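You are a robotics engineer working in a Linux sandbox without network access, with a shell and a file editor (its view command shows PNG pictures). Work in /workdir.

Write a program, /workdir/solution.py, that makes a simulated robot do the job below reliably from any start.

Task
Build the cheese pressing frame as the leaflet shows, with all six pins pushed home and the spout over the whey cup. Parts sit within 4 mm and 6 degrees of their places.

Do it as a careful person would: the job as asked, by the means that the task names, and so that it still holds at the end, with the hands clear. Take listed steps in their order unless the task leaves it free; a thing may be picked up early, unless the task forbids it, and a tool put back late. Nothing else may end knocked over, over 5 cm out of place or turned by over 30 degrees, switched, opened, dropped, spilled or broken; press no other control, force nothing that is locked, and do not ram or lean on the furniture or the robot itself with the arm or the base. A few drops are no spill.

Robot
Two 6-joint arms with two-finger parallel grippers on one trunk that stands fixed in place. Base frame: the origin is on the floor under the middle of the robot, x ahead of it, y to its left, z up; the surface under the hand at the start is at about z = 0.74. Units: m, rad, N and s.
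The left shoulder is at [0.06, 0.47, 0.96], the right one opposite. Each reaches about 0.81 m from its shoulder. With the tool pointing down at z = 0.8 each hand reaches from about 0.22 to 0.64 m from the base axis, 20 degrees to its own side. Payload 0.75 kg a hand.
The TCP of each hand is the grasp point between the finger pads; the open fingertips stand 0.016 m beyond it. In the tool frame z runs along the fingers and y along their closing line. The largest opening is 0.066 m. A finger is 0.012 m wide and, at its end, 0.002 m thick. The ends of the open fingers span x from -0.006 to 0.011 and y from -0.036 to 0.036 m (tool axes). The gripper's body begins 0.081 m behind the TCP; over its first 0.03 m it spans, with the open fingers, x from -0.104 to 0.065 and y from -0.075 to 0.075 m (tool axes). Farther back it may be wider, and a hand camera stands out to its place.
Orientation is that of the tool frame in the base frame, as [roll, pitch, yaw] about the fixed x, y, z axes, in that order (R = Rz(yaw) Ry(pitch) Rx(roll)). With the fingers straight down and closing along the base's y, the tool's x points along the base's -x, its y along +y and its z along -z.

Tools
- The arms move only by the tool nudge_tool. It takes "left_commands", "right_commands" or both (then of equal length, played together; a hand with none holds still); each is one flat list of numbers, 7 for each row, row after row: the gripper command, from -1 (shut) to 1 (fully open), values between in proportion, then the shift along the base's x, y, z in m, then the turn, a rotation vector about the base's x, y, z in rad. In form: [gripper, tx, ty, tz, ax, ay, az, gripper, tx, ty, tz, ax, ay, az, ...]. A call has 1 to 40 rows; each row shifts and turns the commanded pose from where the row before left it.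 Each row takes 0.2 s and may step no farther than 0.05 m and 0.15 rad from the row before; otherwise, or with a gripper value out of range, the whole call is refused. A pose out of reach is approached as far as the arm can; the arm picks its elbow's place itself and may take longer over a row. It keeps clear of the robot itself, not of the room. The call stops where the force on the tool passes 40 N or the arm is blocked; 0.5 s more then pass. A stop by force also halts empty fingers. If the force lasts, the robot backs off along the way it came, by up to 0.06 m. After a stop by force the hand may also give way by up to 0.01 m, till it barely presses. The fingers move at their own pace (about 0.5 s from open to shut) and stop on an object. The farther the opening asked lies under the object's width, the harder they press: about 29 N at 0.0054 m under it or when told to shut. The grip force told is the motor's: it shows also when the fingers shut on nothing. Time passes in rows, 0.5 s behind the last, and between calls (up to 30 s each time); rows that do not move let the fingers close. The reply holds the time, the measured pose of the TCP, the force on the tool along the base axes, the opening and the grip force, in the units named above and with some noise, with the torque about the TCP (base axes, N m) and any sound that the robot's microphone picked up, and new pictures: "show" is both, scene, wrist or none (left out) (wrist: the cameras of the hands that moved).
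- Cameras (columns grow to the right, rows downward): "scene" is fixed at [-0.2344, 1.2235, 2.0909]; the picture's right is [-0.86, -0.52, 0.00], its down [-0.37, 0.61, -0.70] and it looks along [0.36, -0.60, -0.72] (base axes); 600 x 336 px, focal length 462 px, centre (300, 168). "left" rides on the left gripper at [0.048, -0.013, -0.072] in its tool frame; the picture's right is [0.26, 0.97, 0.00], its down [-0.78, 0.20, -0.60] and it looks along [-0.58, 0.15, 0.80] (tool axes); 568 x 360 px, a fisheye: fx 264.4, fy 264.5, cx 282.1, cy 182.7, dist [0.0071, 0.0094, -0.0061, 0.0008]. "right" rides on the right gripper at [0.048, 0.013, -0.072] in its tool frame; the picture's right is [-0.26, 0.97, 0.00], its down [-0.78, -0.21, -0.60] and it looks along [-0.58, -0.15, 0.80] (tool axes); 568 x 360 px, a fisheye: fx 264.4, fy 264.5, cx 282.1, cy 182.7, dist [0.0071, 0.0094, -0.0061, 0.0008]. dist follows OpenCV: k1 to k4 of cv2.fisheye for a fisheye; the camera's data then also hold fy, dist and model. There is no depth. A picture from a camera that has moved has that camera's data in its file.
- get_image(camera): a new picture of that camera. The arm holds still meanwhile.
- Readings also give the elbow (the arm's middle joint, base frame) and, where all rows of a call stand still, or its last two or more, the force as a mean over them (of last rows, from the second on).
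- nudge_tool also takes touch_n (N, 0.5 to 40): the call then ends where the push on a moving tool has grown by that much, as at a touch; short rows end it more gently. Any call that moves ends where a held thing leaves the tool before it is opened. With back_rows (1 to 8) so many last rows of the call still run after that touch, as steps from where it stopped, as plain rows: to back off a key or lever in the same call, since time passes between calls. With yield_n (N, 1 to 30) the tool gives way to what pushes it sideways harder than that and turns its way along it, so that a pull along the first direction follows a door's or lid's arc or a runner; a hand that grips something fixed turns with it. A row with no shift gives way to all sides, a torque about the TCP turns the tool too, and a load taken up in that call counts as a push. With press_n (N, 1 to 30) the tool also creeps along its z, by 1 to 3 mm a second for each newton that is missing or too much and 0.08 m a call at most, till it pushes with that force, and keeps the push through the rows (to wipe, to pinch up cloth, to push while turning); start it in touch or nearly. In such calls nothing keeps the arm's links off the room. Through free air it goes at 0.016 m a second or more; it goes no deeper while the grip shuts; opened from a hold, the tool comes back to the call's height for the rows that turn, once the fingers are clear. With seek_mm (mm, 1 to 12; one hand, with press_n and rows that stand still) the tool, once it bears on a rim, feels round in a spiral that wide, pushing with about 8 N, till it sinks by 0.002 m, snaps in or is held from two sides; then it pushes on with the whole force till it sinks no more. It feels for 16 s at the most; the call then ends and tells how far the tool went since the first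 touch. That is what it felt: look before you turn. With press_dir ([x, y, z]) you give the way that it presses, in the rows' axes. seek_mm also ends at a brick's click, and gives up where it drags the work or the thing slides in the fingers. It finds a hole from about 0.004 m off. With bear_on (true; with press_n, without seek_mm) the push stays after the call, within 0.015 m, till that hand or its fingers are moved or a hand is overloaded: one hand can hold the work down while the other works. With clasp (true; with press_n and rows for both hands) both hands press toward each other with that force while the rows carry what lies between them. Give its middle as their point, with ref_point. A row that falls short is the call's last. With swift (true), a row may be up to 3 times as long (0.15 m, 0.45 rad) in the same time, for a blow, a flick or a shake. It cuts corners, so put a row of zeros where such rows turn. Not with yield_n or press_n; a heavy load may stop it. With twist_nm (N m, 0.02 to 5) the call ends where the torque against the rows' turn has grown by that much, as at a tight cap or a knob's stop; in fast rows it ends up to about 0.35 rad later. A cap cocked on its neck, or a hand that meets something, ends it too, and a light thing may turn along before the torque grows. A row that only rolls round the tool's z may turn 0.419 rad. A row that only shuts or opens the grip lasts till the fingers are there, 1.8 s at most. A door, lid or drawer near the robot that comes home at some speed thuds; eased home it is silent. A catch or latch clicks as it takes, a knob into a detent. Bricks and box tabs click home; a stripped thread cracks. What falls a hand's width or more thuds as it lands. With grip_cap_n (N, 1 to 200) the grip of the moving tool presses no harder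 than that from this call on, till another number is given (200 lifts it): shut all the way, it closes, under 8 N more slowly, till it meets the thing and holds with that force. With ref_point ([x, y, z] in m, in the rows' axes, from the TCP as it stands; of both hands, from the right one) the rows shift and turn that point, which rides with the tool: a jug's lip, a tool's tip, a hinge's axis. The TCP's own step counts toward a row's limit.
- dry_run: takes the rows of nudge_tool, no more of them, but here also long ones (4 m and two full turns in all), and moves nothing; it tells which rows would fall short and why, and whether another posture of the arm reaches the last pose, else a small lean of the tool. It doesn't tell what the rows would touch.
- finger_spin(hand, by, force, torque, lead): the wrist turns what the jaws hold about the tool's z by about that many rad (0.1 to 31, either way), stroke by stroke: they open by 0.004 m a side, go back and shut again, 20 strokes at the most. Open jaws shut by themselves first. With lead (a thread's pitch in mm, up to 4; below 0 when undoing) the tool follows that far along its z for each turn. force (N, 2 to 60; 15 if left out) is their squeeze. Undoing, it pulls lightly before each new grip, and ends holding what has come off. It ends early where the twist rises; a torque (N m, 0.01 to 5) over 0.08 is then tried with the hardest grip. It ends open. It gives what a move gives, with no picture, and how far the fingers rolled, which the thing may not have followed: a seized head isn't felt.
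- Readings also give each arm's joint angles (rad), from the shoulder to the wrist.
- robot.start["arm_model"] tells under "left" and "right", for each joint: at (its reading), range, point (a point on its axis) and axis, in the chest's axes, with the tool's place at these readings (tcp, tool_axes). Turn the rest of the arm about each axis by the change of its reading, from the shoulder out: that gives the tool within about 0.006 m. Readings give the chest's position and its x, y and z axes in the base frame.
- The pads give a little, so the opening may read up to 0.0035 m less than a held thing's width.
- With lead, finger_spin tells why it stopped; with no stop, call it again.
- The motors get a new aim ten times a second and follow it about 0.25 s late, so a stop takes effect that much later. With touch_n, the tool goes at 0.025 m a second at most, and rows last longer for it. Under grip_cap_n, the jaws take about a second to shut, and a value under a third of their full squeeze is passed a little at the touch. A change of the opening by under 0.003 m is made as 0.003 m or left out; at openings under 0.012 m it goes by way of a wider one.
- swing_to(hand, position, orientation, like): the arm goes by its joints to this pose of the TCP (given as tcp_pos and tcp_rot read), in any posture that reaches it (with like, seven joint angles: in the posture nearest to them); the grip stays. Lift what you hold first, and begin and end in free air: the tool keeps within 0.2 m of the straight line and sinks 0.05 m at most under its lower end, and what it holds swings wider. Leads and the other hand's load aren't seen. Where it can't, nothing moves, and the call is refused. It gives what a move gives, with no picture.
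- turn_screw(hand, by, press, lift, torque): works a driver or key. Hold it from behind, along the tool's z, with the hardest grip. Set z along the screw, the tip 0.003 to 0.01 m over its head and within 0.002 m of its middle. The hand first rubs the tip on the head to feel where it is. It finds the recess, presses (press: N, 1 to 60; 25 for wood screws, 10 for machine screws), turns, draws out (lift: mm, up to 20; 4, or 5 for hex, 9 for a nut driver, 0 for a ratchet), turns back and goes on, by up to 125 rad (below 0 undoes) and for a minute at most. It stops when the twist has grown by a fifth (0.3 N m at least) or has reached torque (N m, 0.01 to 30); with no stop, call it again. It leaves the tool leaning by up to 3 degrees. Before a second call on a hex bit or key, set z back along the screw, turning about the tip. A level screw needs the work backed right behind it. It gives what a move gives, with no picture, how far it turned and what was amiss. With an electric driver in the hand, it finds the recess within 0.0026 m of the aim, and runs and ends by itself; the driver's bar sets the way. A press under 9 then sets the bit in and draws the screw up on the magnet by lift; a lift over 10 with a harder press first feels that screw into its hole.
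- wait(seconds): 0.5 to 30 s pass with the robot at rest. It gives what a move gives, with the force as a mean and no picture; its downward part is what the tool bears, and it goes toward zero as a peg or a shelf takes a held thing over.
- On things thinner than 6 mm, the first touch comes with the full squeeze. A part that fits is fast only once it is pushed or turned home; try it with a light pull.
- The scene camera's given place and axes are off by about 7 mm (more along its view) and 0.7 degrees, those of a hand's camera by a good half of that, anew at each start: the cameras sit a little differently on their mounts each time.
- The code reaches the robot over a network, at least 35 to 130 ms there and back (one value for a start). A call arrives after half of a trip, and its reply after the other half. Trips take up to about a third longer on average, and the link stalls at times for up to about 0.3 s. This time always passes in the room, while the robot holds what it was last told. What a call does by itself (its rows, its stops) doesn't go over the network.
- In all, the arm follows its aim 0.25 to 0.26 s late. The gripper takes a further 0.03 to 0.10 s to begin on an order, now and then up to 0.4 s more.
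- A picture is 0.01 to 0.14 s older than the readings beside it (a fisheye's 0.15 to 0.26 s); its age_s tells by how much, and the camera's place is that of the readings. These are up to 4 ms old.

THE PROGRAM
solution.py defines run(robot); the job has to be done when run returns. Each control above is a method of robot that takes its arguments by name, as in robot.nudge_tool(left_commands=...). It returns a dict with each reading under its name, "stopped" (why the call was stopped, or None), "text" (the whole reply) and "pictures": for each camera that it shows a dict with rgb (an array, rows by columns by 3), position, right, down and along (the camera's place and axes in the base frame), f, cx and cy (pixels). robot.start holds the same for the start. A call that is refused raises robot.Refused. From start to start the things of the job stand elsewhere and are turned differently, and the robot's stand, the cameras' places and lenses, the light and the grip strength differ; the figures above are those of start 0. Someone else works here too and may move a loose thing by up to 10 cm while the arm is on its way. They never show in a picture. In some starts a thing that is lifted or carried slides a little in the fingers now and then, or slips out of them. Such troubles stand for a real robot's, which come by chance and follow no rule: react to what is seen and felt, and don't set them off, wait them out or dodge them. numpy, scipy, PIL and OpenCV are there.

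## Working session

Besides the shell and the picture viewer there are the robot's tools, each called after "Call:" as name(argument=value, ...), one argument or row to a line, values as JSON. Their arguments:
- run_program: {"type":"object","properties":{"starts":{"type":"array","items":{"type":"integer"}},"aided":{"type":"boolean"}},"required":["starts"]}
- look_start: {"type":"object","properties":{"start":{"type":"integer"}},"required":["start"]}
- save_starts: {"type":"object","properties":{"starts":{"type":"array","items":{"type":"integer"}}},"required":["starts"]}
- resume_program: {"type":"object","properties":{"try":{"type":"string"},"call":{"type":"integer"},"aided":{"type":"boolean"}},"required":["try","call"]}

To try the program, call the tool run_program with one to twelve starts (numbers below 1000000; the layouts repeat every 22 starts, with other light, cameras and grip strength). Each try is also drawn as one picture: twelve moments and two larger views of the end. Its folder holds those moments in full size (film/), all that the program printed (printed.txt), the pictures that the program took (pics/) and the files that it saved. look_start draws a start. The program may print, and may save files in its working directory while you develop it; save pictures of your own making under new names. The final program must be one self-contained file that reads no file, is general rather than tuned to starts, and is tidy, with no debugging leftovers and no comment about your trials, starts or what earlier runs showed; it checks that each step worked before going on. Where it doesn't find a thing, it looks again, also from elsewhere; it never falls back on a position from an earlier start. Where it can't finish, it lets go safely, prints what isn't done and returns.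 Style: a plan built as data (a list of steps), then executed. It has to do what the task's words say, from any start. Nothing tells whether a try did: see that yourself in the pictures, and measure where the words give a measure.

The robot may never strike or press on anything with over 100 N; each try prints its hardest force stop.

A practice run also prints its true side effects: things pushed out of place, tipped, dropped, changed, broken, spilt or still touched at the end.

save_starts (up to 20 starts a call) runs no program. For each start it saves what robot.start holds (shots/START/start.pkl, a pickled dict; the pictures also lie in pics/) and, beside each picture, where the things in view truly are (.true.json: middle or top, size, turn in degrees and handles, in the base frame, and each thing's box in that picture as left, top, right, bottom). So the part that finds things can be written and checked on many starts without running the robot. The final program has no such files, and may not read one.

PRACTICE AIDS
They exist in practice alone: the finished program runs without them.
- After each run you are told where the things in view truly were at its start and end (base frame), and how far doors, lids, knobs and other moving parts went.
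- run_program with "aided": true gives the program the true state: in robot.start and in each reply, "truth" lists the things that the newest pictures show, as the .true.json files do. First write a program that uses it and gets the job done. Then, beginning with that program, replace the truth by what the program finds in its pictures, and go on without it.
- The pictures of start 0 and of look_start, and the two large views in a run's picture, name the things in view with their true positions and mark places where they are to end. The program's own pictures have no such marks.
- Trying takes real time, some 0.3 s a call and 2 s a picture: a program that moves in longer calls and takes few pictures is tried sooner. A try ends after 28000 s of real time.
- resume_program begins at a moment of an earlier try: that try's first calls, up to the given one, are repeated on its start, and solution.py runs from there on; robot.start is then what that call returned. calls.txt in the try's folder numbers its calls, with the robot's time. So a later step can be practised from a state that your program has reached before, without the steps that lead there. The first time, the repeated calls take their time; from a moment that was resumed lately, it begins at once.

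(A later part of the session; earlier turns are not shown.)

```bash
cd /workdir && cat src/a_geom.py src/b_shape.py src/c_hand.py src/e_parts.py src/f_arm.py
```

```text
"""Builds the cheese pressing frame with two arms, guided by the hand cameras.

The parts are known as shapes (edges and solids). Their edges are fitted to the pictures, which tells
where a part lies, where the hand truly is, and how a part sits in the fingers. The job is a list of
steps; for each one a planner picks an arm and a grip, and passes the part over the table to the other
arm where one grip cannot do both the picking and the fitting.
"""
import functools
import itertools
from dataclasses import dataclass, field, replace

import cv2
import numpy as np
from scipy.sparse.csgraph import dijkstra
from scipy.spatial import ConvexHull, cKDTree

MM = 1e-3
DEG = np.pi / 180
EX, EY, EZ = np.eye(3)
SIDES = ("left", "right")
TABLE = 0.74


# ---------------------------------------------------------------- frames

def unit(v):
    v = np.asarray(v, float)
    return v / (np.linalg.norm(v, axis=-1, keepdims=True) + 1e-12)


def turn(vector):
    """Rotation matrix of a rotation vector."""
    return cv2.Rodrigues(np.asarray(vector, float).reshape(3, 1))[0]


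def turn_of(matrix):
    """Rotation vector of a rotation matrix."""
    axis = np.array([matrix[2, 1] - matrix[1, 2], matrix[0, 2] - matrix[2, 0], matrix[1, 0] - matrix[0, 1]]) / 2
    sine, cosine = np.linalg.norm(axis), (np.trace(matrix) - 1) / 2
    if sine < 1e-7:
        return axis if cosine > 0 else cv2.Rodrigues(np.array(matrix))[0].ravel()
    return axis / sine * np.arctan2(sine, cosine)


def turns(axis, angles):
    """Rotation matrices about the x, y or z axis (0, 1, 2), for one angle or many."""
    i, j = (axis + 1) % 3, (axis + 2) % 3
    out = np.zeros(np.shape(angles) + (3, 3))
    out[..., axis, axis] = 1
    out[..., i, i] = out[..., j, j] = np.cos(angles)
    out[..., j, i], out[..., i, j] = np.sin(angles), -np.sin(angles)
    return out


rx, ry, rz = (functools.partial(turns, axis) for axis in range(3))


def frame(position=(0, 0, 0), rotation=np.eye(3)):
    pose = np.eye(4)
    pose[:3, :3], pose[:3, 3] = rotation, position
    return pose


def inverse(pose):
    return frame(-pose[:3, :3].T @ pose[:3, 3], pose[:3, :3].T)


def carry(pose, points):
    return np.asarray(points) @ pose[:3, :3].T + pose[:3, 3]


def shifted(pose, by):
    return frame(pose[:3, 3] + by, pose[:3, :3])


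def nudged(pose, step):
    """The pose shifted by step[:3] and turned by step[3:] about its own origin, in the outer axes."""
    return frame(pose[:3, 3] + step[:3], turn(step[3:]) @ pose[:3, :3])


def step_to(start, goal):
    """The step that nudged() needs to get from one pose to another."""
    return np.concatenate([goal[:3, 3] - start[:3, 3], turn_of(goal[:3, :3] @ start[:3, :3].T)])


def spread(shift, angle, axes=np.eye(3)):
    """Covariance of a step, from standard deviations along and about the given axes (columns)."""
    cov = np.zeros((6, 6))
    cov[:3, :3] = axes @ np.diag(np.broadcast_to(shift, 3) ** 2) @ axes.T
    cov[3:, 3:] = axes @ np.diag(np.broadcast_to(angle, 3) ** 2) @ axes.T
    return cov


def leverage(origin, point):
    """Turns a step about the origin into the same motion told as a step about the point."""
    matrix = np.eye(6)
    matrix[:3, 3:] = np.cross(np.eye(3), point - origin).T
    return matrix


def both(rotation):
    """A rotation that acts on the shift and on the turn of a step."""
    return np.kron(np.eye(2), rotation)


def across(axis):
    """Two unit vectors at right angles to an axis and to each other."""
    first = unit(np.cross(axis, EX if abs(axis[0]) < 0.9 else EY))
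    return first, np.cross(axis, first)


def other_side(side):
    return SIDES[1 - SIDES.index(side)]


def heading(vector):
    return np.arctan2(vector[1], vector[0])


def wrap(angle):
    return (angle + np.pi) % (2 * np.pi) - np.pi


DOWN = np.diag([-1.0, 1.0, -1.0])


# ---------------------------------------------------------------- shapes

class Shape:
    """The edges and solids of a rigid thing in its own frame. It is described in mm and kept in m."""

    def __init__(self, spacing=2.0):
        self.spacing = spacing
        self.points, self.tangents, self.corners = np.zeros((0, 3)), np.zeros((0, 3)), np.zeros((0, 3))
        self.boxes, self.tubes, self.hulls, self.rounds = [], [], [], []

    def _add(self, points, tangents):
        self.points = np.vstack([self.points, points * MM])
        self.tangents = np.vstack([self.tangents, np.broadcast_to(tangents, points.shape)])

    def _stations(self, length):
        count = max(1, round(length / self.spacing))
        return ((np.arange(count) + 0.5) / count)[:, None]

    def line(self, a, b):
        a, b = np.array(a, float), np.array(b, float)
        self._add(a + (b - a) * self._stations(np.linalg.norm(b - a)), unit(b - a))

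    def square(self, half_x, half_y, z, x=0.0, y=0.0):
        corners = [(x + i * half_x, y + j * half_y, z) for i, j in ((1, 1), (-1, 1), (-1, -1), (1, -1))]
        for k in range(4):
            self.line(corners[k - 1], corners[k])
        return corners

    def prism(self, low, high):
        """The edges of an upright prism or frustum between two squares, given as for square()."""
        for a, b in zip(self.square(*low), self.square(*high)):
            self.line(a, b)

    def circle(self, centre, axis, radius):
        u, v = across(np.array(axis, float))
        angle = 2 * np.pi * self._stations(max(2 * np.pi * radius, 16 * self.spacing))
        self._add(centre + radius * (np.cos(angle) * u + np.sin(angle) * v), np.cos(angle) * v - np.sin(angle) * u)

    def solid(self, half_x, half_y, z0, z1, x=0.0, y=0.0):
        centre, half = np.array([x, y, (z0 + z1) / 2]) * MM, np.array([half_x, half_y, (z1 - z0) / 2]) * MM
        self.boxes.append((centre, half))
        self.corners = np.vstack([self.corners, centre + half * np.array(list(itertools.product((1, -1), repeat=3)))])

    def hull(self, corners):
        self.hulls.append(np.unique(ConvexHull(np.array(corners) * MM).equations.round(7), axis=0))
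        self.corners = np.vstack([self.corners, np.array(corners) * MM])

    def box(self, half_x, half_y, z0, z1, x=0.0, y=0.0):
        self.solid(half_x, half_y, z0, z1, x, y)
        self.prism((half_x, half_y, z0, x, y), (half_x, half_y, z1, x, y))

    def outline(self, a, b, radius_a, radius_b):
        """A cylinder or cone, whose two outlines depend on where it is seen from."""
        a, b = np.array(a, float), np.array(b, float)
        along = self._stations(np.linalg.norm(b - a))
        self.rounds.append(((a + (b - a) * along) * MM, unit(b - a), (radius_a + (radius_b - radius_a) * along) * MM))

    def tube(self, a, b, radius, bore=0.0, ends=(True, True), sides=True):
        a, b = np.array(a, float), np.array(b, float)
        axis = unit(b - a)
        self.tubes.append(((a + b) / 2 * MM, axis, np.linalg.norm(b - a) / 2 * MM, radius * MM, bore * MM))
        if sides:
            self.outline(a, b, radius, radius)
        for end, shown in zip((a, b), ends):
            for r in (radius, bore):
                if shown and r:
                    self.circle(end, axis, r)

    def disc(self, z0, z1, radius, bore=0.0, x=0.0, y=0.0, **options):
        self.tube((x, y, z0), (x, y, z1), radius, bore, **options)

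    def edges(self, eye):
        """Points and tangents of all edges and outlines as seen from an eye, hidden ones included."""
        points, tangents = [self.points], [self.tangents]
        for centres, axis, radii in self.rounds:
            offset = eye - centres
            offset -= (offset @ axis)[:, None] * axis
            ratio = np.clip(radii / (np.linalg.norm(offset, axis=1, keepdims=True) + 1e-9), 0, 1)
            towards = unit(offset)
            for sign in (1, -1):
                points.append(centres + radii * (ratio * towards + sign * np.sqrt(1 - ratio ** 2) * np.cross(axis, towards)))
                tangents.append(np.broadcast_to(axis, centres.shape))
        return np.vstack(points), np.vstack(tangents)

    def skeleton(self):
        """Points on all edges and corners, and along the sides of the round parts."""
        outlines = [self.edges(eye)[0][len(self.points):] for eye in 5 * np.eye(3) + 0.1]
        return np.vstack([self.points, self.corners] + outlines)

    def ball(self):
        """Centre and radius of a ball round the whole shape."""
        centre = (self.skeleton.min(0) + self.skeleton.max(0)) / 2
        return centre, np.linalg.norm(self.skeleton - centre, axis=1).max() + 3 * MM

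    def sections(self):
        """The middles of a few sections along the shape's length."""
        low, high = self.skeleton.min(0), self.skeleton.max(0)
        length = (high - low) * (np.arange(3) == np.argmax(high - low))
        count = int(np.clip(length.max() / 0.024, 2, 9))
        return (low + high) / 2 + ((np.arange(count) + 0.5) / count - 0.5)[:, None] * length

    def hides(self, eye, points, margin=-0.25 * MM):
        """Which points this shape, grown by the margin, hides from the eye."""
        rays = points - eye
        rays = np.where(np.abs(rays) < 1e-9, 1e-9, rays)
        far = 1 - (0.3 * MM + 2 * max(margin, 0)) / np.linalg.norm(rays, axis=1)
        hidden = np.zeros(len(points), bool)
        for centre, half in self.boxes:
            a, b = (centre - half - margin - eye) / rays, (centre + half + margin - eye) / rays
            hidden |= np.maximum(np.minimum(a, b).max(1), 0) < np.minimum(np.maximum(a, b).min(1), far)
        for planes in self.hulls:
            rate = rays @ planes[:, :3].T + 1e-12
            at = (margin - planes[:, 3] - planes[:, :3] @ eye) / rate
            hidden |= np.where(rate < 0, at, 0).max(1).clip(0) < np.minimum(np.where(rate > 0, at, 1).min(1), far)
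        for centre, axis, half, radius, bore in self.tubes:
            height, rise = (eye - centre) @ axis, rays @ axis + 1e-12
            offset, flat = eye - centre - height * axis, rays - rise[:, None] * axis
            length = (flat ** 2).sum(1) + 1e-18
            nearest = -(flat @ offset) / length
            miss = offset @ offset - nearest ** 2 * length
            a, b = (-half - margin - height) / rise, (half + margin - height) / rise
            reach = np.sqrt(np.maximum((radius + margin) ** 2 - miss, 0) / length)
            enter = np.maximum(np.maximum(np.minimum(a, b), nearest - reach), 0)
            leave = np.minimum(np.minimum(np.maximum(a, b), nearest + reach), far)
            hit = enter < leave
            if bore:
                reach = np.sqrt(np.maximum((bore - margin) ** 2 - miss, 0) / length)
                hit &= (enter < nearest - reach) | (leave > nearest + reach)
            hidden |= hit
        return hidden

    def distance(self, points):
        """Signed distance from each point to the solids."""
        best = np.full(len(points), np.inf)
        for centre, half in self.boxes:
            out = np.abs(points - centre) - half
            best = np.minimum(best, np.linalg.norm(np.maximum(out, 0), axis=1) + np.minimum(out.max(1), 0))
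        for planes in self.hulls:
            best = np.minimum(best, (points @ planes[:, :3].T + planes[:, 3]).max(1))
        for centre, axis, half, radius, bore in self.tubes:
            offset = points - centre
            height = offset @ axis
            r = np.sqrt(np.maximum((offset ** 2).sum(1) - height ** 2, 0))
            side, end = np.maximum(r - radius, bore - r) if bore else r - radius, np.abs(height) - half
            best = np.minimum(best, np.hypot(np.maximum(side, 0), np.maximum(end, 0)) + np.minimum(np.maximum(side, end), 0))
        return best


# ---------------------------------------------------------------- the hand

@functools.lru_cache(maxsize=64)
def _finger_shape(half_gap):
    shape = Shape(1.5)
    for sign in (1, -1):
        def at(x, y, z):
            return x, sign * (half_gap + y), z

        shape.line(at(-1.6, 0, 16), at(-18.3, 4.55, -31))
        shape.line(at(-1.6, 0, 16), at(8.1, 0, 16))
        shape.line(at(8.1, 2.5, 16), at(17.8, 22.3, -31))
        tip = [at(x, y, 16) for x in (-1.6, 8.1) for y in (0, 2.5)]
        neck = [at(x, y, -42) for x in (-22.2, 20.3) for y in (5.6, 26.9)]
        back = [at(x, y, z) for x, z in ((-29, -50), (-29, -58), (-21, -81), (21, -81)) for y in (6, 28)]
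        shape.hull(tip + neck)
        shape.hull(neck + back)
        shape.tube(at(16, 5.8, -52.5), at(16, 29, -52.5), 12.5, ends=(False, False), sides=False)
    return shape


def finger_shape(gap):
    """Both fingers in the tool's frame."""
    return _finger_shape(round(gap / MM * 5) / 10)


def palm_shape():
    """The gripper's body, its camera and its bracket in the tool's frame."""
    shape = Shape()
    shape.solid(24, 75, -105, -78)
    shape.solid(14, 32, -95, -66, x=53)
    shape.solid(45, 30, -150, -95, x=20)
    shape.hull([(x, y, z) for x, z in ((-40, -95), (-113, -100), (-127, -120), (-110, -148), (-40, -148)) for y in (-27, 27)])
    shape.solid(35, 31, -232, -105, x=-5)
    return shape


PALM = palm_shape()


# ---------------------------------------------------------------- the parts, each in its frame as assembled

def holes(shape, half, z, radius=3.7, y=0.0):
    for sign in (1, -1):
        shape.circle((sign * half, y, z), EX, radius)


def fork(shape, half, z0, z1, hole):
    for sign in (1, -1):
        shape.box((half - 6.05) / 2, half, z0, z1, x=sign * (half + 6.05) / 2)
    holes(shape, half, hole)


def base_shape():
    shape = Shape(3)
    shape.box(64.3, 119.3, 0, 18.4)
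    for y in (85, -85):
        shape.prism((16.5, 16.5, 18.4, 0, y), (16.5, 16.5, 54.8, 0, y))
        shape.square(13.3, 13.3, 54.8, y=y)
        holes(shape, 16.5, 40, y=y)
        for sign in (1, -1):
            shape.solid(1.6, 16.5, 18, 54.8, sign * 14.9, y)
            shape.solid(16.5, 1.6, 18, 54.8, 0, y + sign * 14.9)
            shape.circle((sign * 50, y / 85 * 105, 19.5), EZ, 7.8)
            shape.disc(18, 24, 5, x=sign * 50, y=y / 85 * 105, ends=(False, False), sides=False)
    shape.disc(18.4, 24, 54.1, 51.3, sides=False)
    shape.box(31.5, 30, 0, 1, x=-95.8)
    shape.disc(1, 6.5, 24.3, 22.4, x=-96.7, sides=False)
    return shape


def post_shape(tall):
    shape = Shape()
    for x, y, _ in shape.square(12.3, 12.3, 0.2):
        shape.line((x, y, 0), (x * 1.05, y * 1.05, 12))
        shape.line((x * 1.05, y * 1.05, 12), (x * 1.05, y * 1.05, 114.8))
    shape.square(12.9, 12.9, 114.8)
    shape.solid(12.3, 12.3, 0, 12)
    shape.solid(12.9, 12.9, 12, 114.8)
    holes(shape, 12.9, 22)
    holes(shape, 10.6, 142.2)
    shape.box(10.6, 10.6, 114.8, 168.5 if tall else 151.6)
    if tall:
        fork(shape, 10.6, 168.5, 194.6, 180.6)
    else:
        shape.square(10.1, 10.1, 154.8)
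        shape.solid(10.1, 10.1, 151, 154.8)
    return shape


def bar_shape():
    shape = Shape()
    shape.prism((18.9, 109.6, 0.2), (18.9, 109.6, 17.6))
    start = -109.6
    for y, half in ((-85, 11.5), (0, 10.45), (85, 11.5)):
        shape.prism((half, half, 0.2, 0, y), (half, half, 17.6, 0, y))
        for sign in (1, -1):
            shape.solid((18.9 - half) / 2, half + 1, 0.2, 17.6, sign * (18.9 + half) / 2, y)
        shape.solid(18.9, (y - half - start) / 2, 0.2, 17.6, y=(y - half + start) / 2)
        start = y + half
    shape.solid(18.9, (109.6 - start) / 2, 0.2, 17.6, y=(109.6 + start) / 2)
    return shape


def plunger_shape():
    shape = Shape()
    shape.box(9.4, 9.4, 0.1, 93)
    fork(shape, 9.7, 93, 118.8, 104)
    return shape


def lever_shape():
    shape = Shape()
    shape.box(5.4, 117.4, 0, 20.6, y=-17.6)
    shape.disc(0, 20.6, 16, 5.4, y=-150.2)
    for y in (0, 85):
        holes(shape, 5.4, 10.8, y=y)
    return shape


def pin_shape():
    shape = Shape(1.5)
    shape.tube((-21.6, 0, 0), (0, 0, 0), 7.9)
    shape.tube((0, 0, 0), (32, 0, 0), 3.0, ends=(False, False))
    shape.outline((32, 0, 0), (40, 0, 0), 3.0, 1.1)
    shape.tube((32, 0, 0), (40, 0, 0), 1.1, ends=(False, True), sides=False)
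    return shape


def dish_shape():
    shape = Shape(3)
    shape.disc(0, 19.4, 50, 46.4, ends=(False, True))
    shape.circle((0, 0, 0), EZ, 50)
    shape.disc(0, 4, 47, ends=(False, False), sides=False)
    shape.disc(4, 8.2, 41.2, 39.3, ends=(False, True), sides=False)
    for y in (7.7, -7.7):
        shape.line((-47, y, 28), (-86, y, 28))
        shape.line((-50, y, 20), (-86, y, 20))
        shape.line((-86, y, 20), (-86, y, 28))
        shape.solid(19.5, 0.8, 20, 28, -66.5, y * 0.9)
    shape.line((-86, -7.7, 21), (-86, 7.7, 21))
    shape.solid(19.5, 7.7, 20, 22, -66.5)
    return shape


def round_shape(spacing, *discs):
    """Stacked discs (bottom, top, radius, bore); a negative bore marks a filling, of which only the top shows."""
    shape = Shape(spacing)
    for z0, z1, radius, bore in discs:
        shape.disc(z0, z1, radius, max(bore, 0), ends=(bore >= 0, True), sides=bore >= 0)
    return shape


def rack_shape():
    shape = Shape(3)
    shape.box(34.9, 150.4, 0, 6)
    shape.disc(6, 29.5, 11, 6, y=-131.2, ends=(False, True))
    for y in 134.2 - 43.3 * np.arange(6):
        for x, half_y, top in ((22.2, 7, 27), (-7, 7, 27), (-26, 3, 16)):
            shape.solid(2.5, half_y, 6, top, x, y)
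    return shape


def leaflet_shape():
    shape = Shape(6)
    corners = [(0, 210, 3), (0, -210, 3), (148, -210, 260), (148, 210, 260)]
    for k in range(4):
        shape.line(corners[k - 1], corners[k])
    shape.hull([(x + 1, y, z) for x, y, z in corners] + [(185, 210, 0), (185, -210, 0)])
    return shape


def neighbour_shape():
    shape = Shape(20)
    shape.box(200, 150, 0, 280, x=200, y=-150)
    return shape


SHAPES = {
    "neighbour": neighbour_shape(), "leaflet": leaflet_shape(), "base": base_shape(), "pin rest": rack_shape(),
    "tall post": post_shape(True), "short post": post_shape(False), "guide bar": bar_shape(),
    "plunger": plunger_shape(), "lever": lever_shape(), "pin": pin_shape(), "dish": dish_shape(),
    "cup": round_shape(2, (0, 31.2, 21.7, 18.3), (0, 3, 18.3, -1)),
    "mould": round_shape(3, (0, 59.9, 38.1, 34.3), (0, 41.9, 34.3, -1)),
    "follower": round_shape(2, (0, 7.2, 33.4, 0), (7.2, 30, 15.7, 0)),
    "peg": round_shape(1.5, (0, 15.2, 5.1, 0), (15.2, 19, 14.8, 0), (19, 80.5, 5.2, 0)),
    "large weight": round_shape(2, (0, 16, 27, 6.2)), "middling weight": round_shape(2, (0, 16, 22, 6.2)),
    "small weight": round_shape(2, (0, 16, 17, 6.2)),
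}
FIXED = ("base", "pin rest")


# ---------------------------------------------------------------- the arms

class Chain:
    """Kinematics of one arm."""

    LOW = np.array([-1.9, -1.2, 0.48, -2.9, 0.22, -2.93])
    HIGH = np.array([1.9, 1.19, 2.85, 2.9, 2.12, 2.93])
    EASE = np.array([0.3, 0.14, 0.45, 0.4, 0.45, 0.25])
    UPPER, FORE, HAND = np.array([0.0595, 0, 0.3]), 0.3, 0.1998
    CRANK = np.arctan2(UPPER[0], UPPER[2])

    def __init__(self, side, chest):
        self.sign = 1 if side == "right" else -1
        self.shoulder = np.array([0.06, -0.47 * self.sign, 0]) + chest

    def links(self, joints):
        """Tool poses, elbows and wrists for rows of joint angles."""
        q = np.atleast_2d(joints)
        upper = rz(self.sign * q[:, 0]) @ ry(q[:, 1])
        fore = upper @ ry(q[:, 2])
        elbow = self.shoulder + upper @ self.UPPER
        wrist = elbow + fore[:, :, 2] * self.FORE
        poses = np.tile(np.eye(4), (len(q), 1, 1))
        poses[:, :3, :3] = fore @ rz(self.sign * q[:, 3]) @ ry(q[:, 4]) @ rz(self.sign * q[:, 5])
        poses[:, :3, 3] = wrist + poses[:, :3, 2] * self.HAND
        return poses, elbow, wrist

    def pose(self, joints):
        return self.links(joints)[0][0]

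    def jacobian(self, joints):
        poses = self.links(joints + np.vstack([np.zeros(6), 1e-6 * np.eye(6)]))[0]
        return np.array([step_to(poses[0], pose) for pose in poses[1:]]).T / 1e-6

    def solve(self, poses):
        """Joint angles for tool poses, with the elbow up and the wrist bent forward. Out of reach, the arm is straight."""
        poses = np.reshape(poses, (-1, 4, 4))
        wrist = poses[:, :3, 3] - poses[:, :3, 2] * self.HAND - self.shoulder
        span, upper = np.linalg.norm(wrist, axis=1), np.linalg.norm(self.UPPER)
        bend = np.arccos(np.clip((span ** 2 - upper ** 2 - self.FORE ** 2) / (2 * upper * self.FORE), -1, 1))
        swing = np.arctan2(wrist[:, 1], wrist[:, 0])
        lean = (np.arctan2(np.hypot(wrist[:, 0], wrist[:, 1]), wrist[:, 2])
                - np.arctan2(self.FORE * np.sin(bend), upper + self.FORE * np.cos(bend)))
        m = (rz(swing) @ ry(lean + bend)).transpose(0, 2, 1) @ poses[:, :3, :3]
        return np.column_stack([self.sign * swing, lean - self.CRANK, bend + self.CRANK,
                                self.sign * np.arctan2(m[:, 1, 2], m[:, 0, 2]), np.arccos(np.clip(m[:, 2, 2], -1, 1)),
                                self.sign * np.arctan2(m[:, 2, 1], -m[:, 2, 0])])

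    def strain(self, joints, margin=0.0):
        """A cost that grows toward the joints' limits, a straight elbow and a straight wrist; infinite beyond them."""
        room = np.minimum(joints - self.LOW, self.HIGH - joints) + margin * self.EASE / self.EASE[1]
        return np.where((room > 0).all(-1), (np.clip(1 - room / self.EASE, 0, 1) ** 2).sum(-1), np.inf)

    def near(self, pose, joints):
        """The joint angles for a pose that is close to that of the given ones."""
        scale = np.array([1, 1, 1, 0.15, 0.15, 0.15])
        for _ in range(4):
            jacobian, miss = self.jacobian(joints) * scale[:, None], step_to(self.pose(joints), pose) * scale
            joints = joints + np.linalg.solve(jacobian.T @ jacobian + 1e-4 * np.eye(6), jacobian.T @ miss)
        return joints
```

```bash
cd /workdir && cat src/g_belief.py src/i_grips.py
```

```text
# ---------------------------------------------------------------- what is known

@dataclass(eq=False)
class Thing:
    """A part. Its pose is in the base frame, or in the tool's frame while a hand holds it."""
    kind: str
    pose: np.ndarray
    slot: slice
    holder: str = None
    grip: object = None
    fitted: bool = False
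    lost: bool = False
    sightings: int = 0

    @property
    def shape(self):
        return SHAPES[self.kind]


class Limb:
    """An arm's readings and the estimated errors that lie between them and the true poses."""

    OFFSETS = np.diag(np.array([0.02, 0.012, 0.015, 0.035, 0.035, 0.06]) ** 2)
    DRIFT = spread(1.3 * MM, 0.3 * DEG)
    MOUNT = spread(3.5 * MM, 0.35 * DEG)

    def __init__(self, side, start, claim):
        self.side, self.chain = side, Chain(side, np.array(start["chest position"]))
        self.offsets, self.drift = np.zeros(6), np.zeros(6)
        self.slots = claim(self.OFFSETS), claim(self.DRIFT), claim(self.MOUNT)
        self.joints, self.gap = self.read(start)
        self.nominal = inverse(self.chain.pose(self.joints)) @ View(start["pictures"][side]).pose
        self.mount, self.pictures = self.nominal.copy(), 1
        self.table_tone = np.array([-0.31, 0.03, 5.1])
        self.anchors = 0        # the pictures that have tied this arm's camera to the base plate

    def read(self, reply):
        """The joint angles that agree best with the readings of the joints and of the tool's pose, and the jaws' opening."""
        roll, pitch, yaw = reply[self.side + "_tcp_rot"]
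        pose = frame(reply[self.side + "_tcp_pos"], rz(yaw) @ ry(pitch) @ rx(roll))
        joints = np.delete(reply[self.side + "_joint angles"], 2)
        weights = 0.55e-3 / np.repeat([0.25 * MM, 1e-3], 3)
        jacobian, miss = self.chain.jacobian(joints) * weights[:, None], step_to(self.chain.pose(joints), pose) * weights
        return joints + np.linalg.solve(jacobian.T @ jacobian + np.eye(6), jacobian.T @ miss), reply[self.side + "_finger_gap"]

    def joints_at(self, camera):
        """The joint angles at which the camera's pose reads like this. Its place on the tool is averaged over the readings."""
        self.pictures += 1
        step = step_to(self.nominal, inverse(self.chain.pose(self.joints)) @ camera)
        if np.linalg.norm(step[:3]) < 2 * MM:
            self.nominal = nudged(self.nominal, step / self.pictures)
        return self.chain.near(camera @ inverse(self.nominal), self.joints)

    def tool(self):
        """Where the tool truly is."""
        return nudged(self.chain.pose(self.joints + self.offsets), self.drift)


class Table:
    """A map of where the bare table top has been seen, and the fixtures that follow from it."""

    CELL = 5 * MM

    def __init__(self):
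        self.xs, self.ys = np.arange(0.08, 1.1, self.CELL), np.arange(-0.9, 0.9, self.CELL)
        self.grid = np.stack(np.meshgrid(self.xs, self.ys, [TABLE], indexing="ij"), -1)[:, :, 0]
        self.seen, self.bare = (np.zeros(self.grid.shape[:2], bool) for _ in range(2))
        self.fixtures, self.beyond = [Body(SHAPES["leaflet"], frame([0.58, 0, TABLE]))], []

    def place_fixtures(self, base):
        """The leaflet's stand is the gap in the table top behind the base."""
        evidence = np.where(self.bare, 1, -0.6 * self.seen).astype(np.float32)
        stand = np.ones((26, 92), np.float32)
        stand[4:, 4:-4] = -1
        scores = cv2.filter2D(evidence, -1, stand, anchor=(46, 4), borderType=cv2.BORDER_CONSTANT)
        offset = self.grid - base
        scores[(np.abs(offset[..., 0] - 0.24) > 0.1) | (np.abs(offset[..., 1]) > 0.22)] = -np.inf
        corner = self.grid[np.unravel_index(np.argmax(scores), scores.shape)]
        self.fixtures = [Body(SHAPES["leaflet"], frame(corner))]

    def top(self):
        """The cells of the table top: the hull of the largest bare patch."""
        solid = cv2.morphologyEx(self.bare.astype(np.uint8), cv2.MORPH_OPEN, np.ones((7, 7), np.uint8))
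        patch = max(cv2.findContours(solid, cv2.RETR_EXTERNAL, cv2.CHAIN_APPROX_SIMPLE)[0], key=cv2.contourArea)
        return cv2.fillConvexPoly(np.zeros_like(solid), cv2.convexHull(patch), 1)

    def mark_edge(self):
        """Beyond the right end of the table stands a neighbour's work."""
        ends = [self.ys[row.argmax()] for row in self.top()[(self.xs > 0.45) & (self.xs < 0.75)] if row.any()]
        self.beyond = [Body(SHAPES["neighbour"], frame([0.53, np.median(ends) - 0.02, TABLE]))]

    def cells(self, points):
        index = np.rint((points[..., :2] - self.grid[0, 0, :2]) / self.CELL).astype(int)
        return np.clip(index[..., 0], 0, len(self.xs) - 1), np.clip(index[..., 1], 0, len(self.ys) - 1)


class Belief:
    """An extended Kalman filter over the errors of both arms and the poses of all things."""

    FLOOR = spread(0.15 * MM, 0.15 * DEG)

    def __init__(self, start):
        self.cov = np.zeros((0, 0))
        self.limbs = {side: Limb(side, start, self._claim) for side in SIDES}
        self.things, self.hints, self.table = [], [], Table()
        self.rng = np.random.default_rng(0)

    def _claim(self, cov):
        size = len(self.cov)
        self.cov = np.pad(self.cov, (0, 6))
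        self.cov[size:, size:] = cov
        return slice(size, size + 6)

    def add(self, kind, pose, cov):
        """Enters a thing that has been found. It takes the place of the nearest lost one of its kind."""
        lost = [thing for thing in self.things if thing.kind == kind and thing.lost]
        if not lost:
            self.things.append(Thing(kind, pose, self._claim(cov)))
            return self.things[-1]
        thing = min(lost, key=lambda thing: np.linalg.norm(thing.pose[:3, 3] - pose[:3, 3]))
        thing.lost = False
        self.restate(thing, pose, np.zeros((6, len(self.cov))), cov)
        return thing

    def of_kind(self, kind):
        return [thing for thing in self.things if thing.kind == kind and not thing.lost]

    def missing(self, kind):
        return KINDS[kind].count - len(self.of_kind(kind))

    def occupied(self, kind, pose, others=()):
        """Whether a thing at this pose would lie deep in a known one."""
        core = carry(pose, KINDS[kind].core)
        bodies = [Body(thing.shape, self.pose(thing)) for thing in self.things
                  if not thing.lost and not (thing.kind in FIXED and kind in ("pin", "peg"))]
        for body in bodies + self.table.fixtures + list(others):
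            distances = body.shape.distance(carry(inverse(body.pose), core))
            if (distances < 0).mean() > 0.25 or distances.min() < -6 * MM:
                return True
        return False

    def pose(self, thing):
        return self.limbs[thing.holder].tool() @ thing.pose if thing.holder else thing.pose

    def camera(self, side):
        return self.limbs[side].tool() @ self.limbs[side].mount

    def hand_bodies(self, side):
        limb = self.limbs[side]
        return [Body(finger_shape(limb.gap), limb.tool()), Body(PALM, limb.tool())]

    # Slopes tell how a pose (as a step in the base frame) depends on the whole state.

    def tool_slopes(self, side, point=None):
        limb = self.limbs[side]
        slopes = np.zeros((6, len(self.cov)))
        slopes[:, limb.slots[0]], slopes[:, limb.slots[1]] = limb.chain.jacobian(limb.joints + limb.offsets), np.eye(6)
        return slopes if point is None else leverage(limb.tool()[:3, 3], point) @ slopes

    def camera_slopes(self, side, point):
        limb, slopes = self.limbs[side], self.tool_slopes(side, point)
        slopes[:, limb.slots[2]] = leverage(self.camera(side)[:3, 3], point) @ both(limb.tool()[:3, :3])
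        return slopes

    def slopes(self, thing, point=None):
        origin = self.pose(thing)[:3, 3]
        slopes = self.tool_slopes(thing.holder, origin) if thing.holder else np.zeros((6, len(self.cov)))
        slopes[:, thing.slot] = both(self.limbs[thing.holder].tool()[:3, :3]) if thing.holder else np.eye(6)
        return slopes if point is None else leverage(origin, point) @ slopes

    def doubt(self, slopes):
        return slopes @ self.cov @ slopes.T + spread(0.02 * MM, 0.02 * DEG)

    def absorb(self, slopes, information, pull, floor=FLOOR):
        """Takes in a measurement of the step that the slopes describe, trusting it no better than the floor."""
        damping = np.linalg.inv(np.eye(6) + information @ floor)
        information, pull = damping @ information, damping @ pull
        link = self.cov @ slopes.T
        gain = link @ np.linalg.inv(np.eye(6) + information @ slopes @ link)
        change = gain @ pull
        self.cov = self.cov - gain @ information @ link.T
        self.cov = (self.cov + self.cov.T) / 2
        for limb in self.limbs.values():
            limb.offsets = limb.offsets + change[limb.slots[0]]
            limb.drift = limb.drift + change[limb.slots[1]]
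            limb.mount = nudged(limb.mount, change[limb.slots[2]])
        for thing in self.things:
            thing.pose = nudged(thing.pose, change[thing.slot])

    def restate(self, thing, pose, slopes, cov):
        """Gives a thing a new pose that hangs on the state by the slopes, with some doubt of its own."""
        rows = slopes @ self.cov
        self.cov[thing.slot, :], self.cov[:, thing.slot] = rows, rows.T
        self.cov[thing.slot, thing.slot] = rows @ slopes.T + cov
        thing.pose = pose

    def loosen(self, thing, cov):
        """Adds doubt, given in the base frame, to a thing's pose."""
        axes = both(self.limbs[thing.holder].tool()[:3, :3]) if thing.holder else np.eye(6)
        self.cov[thing.slot, thing.slot] += axes.T @ cov @ axes

    def attach(self, thing, side, grip):
        """The jaws have shut on a thing: they centre it and line it up with their pads."""
        tool = self.limbs[side].tool()
        slopes = both(tool[:3, :3].T) @ (self.slopes(thing) - self.tool_slopes(side, thing.pose[:3, 3]))
        pose, nominal = inverse(tool) @ thing.pose, inverse(grip.tool)
        back = leverage(grip.pad, pose[:3, 3])
        shaken = spread(np.array([0.5, 3, 0.5]) * MM, np.array([12 if grip.makeshift else 4, 1.2, 4]) * DEG)
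        self.restate(thing, pose, slopes, back @ shaken @ back.T)
        thing.holder, thing.grip, thing.fitted = side, grip, False
        slopes = np.zeros((6, len(self.cov)))
        slopes[:, thing.slot] = np.linalg.inv(back)
        firm = (0 if grip.makeshift else 1) / (1.2 * DEG) ** 2
        information = np.diag([0, 1 / (0.5 * MM) ** 2, 0, firm, 0, firm])
        self.absorb(slopes, information, information @ slopes[:, thing.slot] @ step_to(pose, nominal))

    def detach(self, thing, cov):
        pose, slopes = self.pose(thing), self.slopes(thing)
        thing.holder = None
        self.restate(thing, pose, slopes, cov)

    def lay_pins(self):
        """A pin's roll does not show, so it is taken to lie level; and no pin lies in the table."""
        for pin in self.of_kind("pin"):
            if not pin.holder and abs(pin.pose[2, 0]) < 0.9:
                beside = unit(np.cross(EZ, pin.pose[:3, 0]))
                pin.pose = frame(pin.pose[:3, 3], np.column_stack([pin.pose[:3, 0], beside, np.cross(pin.pose[:3, 0], beside)]))
                points = carry(pin.pose, pin.shape.skeleton)
                lowest = points[np.argmin(points[:, 2])]
                if lowest[2] < TABLE - 0.3 * MM:
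                    information = np.diag([0, 0, 1 / (0.5 * MM) ** 2, 0, 0, 0])
                    self.absorb(self.slopes(pin, lowest), information, information[2] * (TABLE - lowest[2]))

    def held(self, side):
        return next((thing for thing in self.things if thing.holder == side), None)

    def move(self, side, joints, jolt=0.0):
        """New joint readings: the farther the arm has gone, the more of its drift is new."""
        limb = self.limbs[side]
        keep = np.exp(-np.linalg.norm(joints - limb.joints) / 0.5 - jolt)
        limb.joints, limb.drift, slot = joints, limb.drift * keep, limb.slots[1]
        self.cov[slot, :] *= keep
        self.cov[:, slot] *= keep
        self.cov[slot, slot] += (1 - keep ** 2) * limb.DRIFT

    def read(self, reply):
        for side, limb in self.limbs.items():
            joints, limb.gap = limb.read(reply)
            self.move(side, joints)


# ---------------------------------------------------------------- grips

@dataclass(eq=False)
class Grip:
    """A way to hold a part. A makeshift one is only good for setting the part down elsewhere."""
    tool: np.ndarray        # the tool's pose in the part's frame
    pad: np.ndarray         # where the pads touch, in the tool's frame
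    width: float
    cost: float
    makeshift: bool = False


def grips_at(point, closing, down, width, below, tilts, cost=0.0, skew=0, makeshift=False):
    """Grips on a point (mm) with the fingertips reaching so far below it, for tilts about the closing line.

    The tilts are given with their costs; a positive one leans the fingers toward closing x down.
    Each comes twice: with the camera on the leading side and on the trailing side.
    """
    closing, down = np.array(closing, float), np.array(down, float)
    skewing = turn(np.cross(closing, down) * skew * DEG)
    for (tilt, extra), sign in itertools.product(tilts.items(), (1, -1)):
        z = skewing @ turn(closing * tilt * DEG) @ down
        y = skewing @ closing * sign
        sunk = below - (width / 2 + 8) * abs(np.sin(skew * DEG))
        pad = np.array([3.2, 0, 16 - (sunk - 5 * abs(np.sin(tilt * DEG))) / np.cos(tilt * DEG)]) * MM
        rotation = np.column_stack([np.cross(y, z), y, z])
        yield Grip(frame(np.array(point) * MM - rotation @ pad, rotation), pad, width * MM, cost + extra,
                   makeshift or skew != 0)


def either_way(tilts):
    return {sign * tilt: cost for tilt, cost in tilts.items() for sign in (1, -1)}


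LEANS = {0: 0.0, 12: 0.0, 22: 0.05, 30: 0.15, 37: 0.35, 43: 0.7, 50: 1.3}


def stick_grips(heights, width):
    """For the posts and the plunger, which lie on their side and are fitted upright."""
    below, tilts = width / 2 - 2.5, either_way({0: 0.5, 12: 0.3, 22: 0.05, 30: 0.0, 37: 0.2, 43: 0.6})
    for height, cost in heights.items():
        yield from grips_at((0, 0, height), EX, EY, width, below, tilts, cost)
    for skew in (-22, -14, 14, 22):
        yield from grips_at((0, 0, min(heights)), EX, EY, width, below, either_way({0: 0, 20: 0}), abs(skew) / 15, skew)


def beam_grips(places, width, height):
    below = height / 2 - 2.2
    for y, cost in places.items():
        yield from grips_at((0, y, height / 2), EX, -EZ, width, below, either_way(LEANS), cost)
        for skew in (-24, -16, -9, 9, 16, 24):
            yield from grips_at((0, y, height / 2), EX, -EZ, width, below, either_way({0: 0, 22: 0}), cost + abs(skew) / 10, skew)


def wall_grips(angles, radius, z, below, skews=()):
    for angle in angles * DEG:
        outward = np.array([np.cos(angle), np.sin(angle), 0])
        yield from grips_at(radius * outward + z * EZ, outward, -EZ, 3.7, below, either_way(LEANS))
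        for skew in skews:
            yield from grips_at(radius * outward + z * EZ, outward, -EZ, 3.7, below + 3, either_way({43: 0.7, 50: 1.0, 57: 1.4}),
                                abs(skew) / 12, skew)


def round_grips(z, width, below):
    return grips_at((0, 0, z), EX, -EZ, width, below, LEANS)


def pin_grips():
    tilts = either_way({0: 0.5, 12: 0.4, 22: 0.15, 30: 0.0, 37: 0.2})
    yield from grips_at((-13, 0, 0), EY, -EZ, 15.8, 5.8, tilts)
    yield from grips_at((-13, 0, 0), EY, -EZ, 15.8, 3.8, tilts, 0.6)
    for tilt, cost in either_way({0: 0.4, 15: 0.5, 30: 0.8}).items():
        yield from grips_at((-10.8, 0, 5.8), EX, -EZ, 21.6, 2 + 4 * abs(np.sin(tilt * DEG)), {tilt: cost}, makeshift=True)
        for x in (8, 18):
            yield from grips_at((x, 0, 0), EY, -EZ, 6, 3, {tilt: cost}, x / 20, makeshift=True)


def spins(axis, count):
    return np.array([frame(rotation=rotation) for rotation in turns(axis, np.arange(count) * 2 * np.pi / count)])


# For each part its grips, and the turns that leave it the same.
GRIPS = {kind: (list(grips), symmetries) for kind, (grips, symmetries) in {
    "tall post": (stick_grips({85: 0.0, 102: 0.1}, 25.8), spins(2, 2)),
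    "short post": (stick_grips({75: 0.0, 98: 0.2}, 25.8), spins(2, 2)),
    "plunger": (stick_grips({70: 0.3, 84: 0.0, 108: 0.2}, 19.0), spins(2, 2)),
    "guide bar": (beam_grips({0: 0.0, 22: 0.1, -22: 0.1, 45: 0.4, -45: 0.4}, 37.8, 17.6), spins(2, 2)),
    "lever": (beam_grips({-45: 0.1, -26: 0.0, 30: 0.4, 48: 0.6, -75: 0.4, -105: 0.9}, 10.8, 20.6), spins(2, 1)),
    "dish": (wall_grips(np.arange(-150, 151, 15), 48.2, 14.5, 5), spins(2, 1)),
    "mould": (wall_grips(np.zeros(1), 36.2, 52.5, 7.5, (-24, -12, 12, 24)), spins(2, 24)),
    "cup": (round_grips(20, 43.4, 10), spins(2, 24)),
    "follower": (round_grips(20, 31.4, 9.5), spins(2, 24)),
    "peg": (round_grips(48, 10.4, 12), spins(2, 24)),
    "large weight": (round_grips(8, 54, 5.7), spins(2, 24)),
    "middling weight": (round_grips(8, 44, 5.7), spins(2, 24)),
    "small weight": (round_grips(8, 34, 5.7), spins(2, 24)),
    "pin": (pin_grips(), spins(0, 36)),
}.items()}
MAX_GAP = 66 * MM
```

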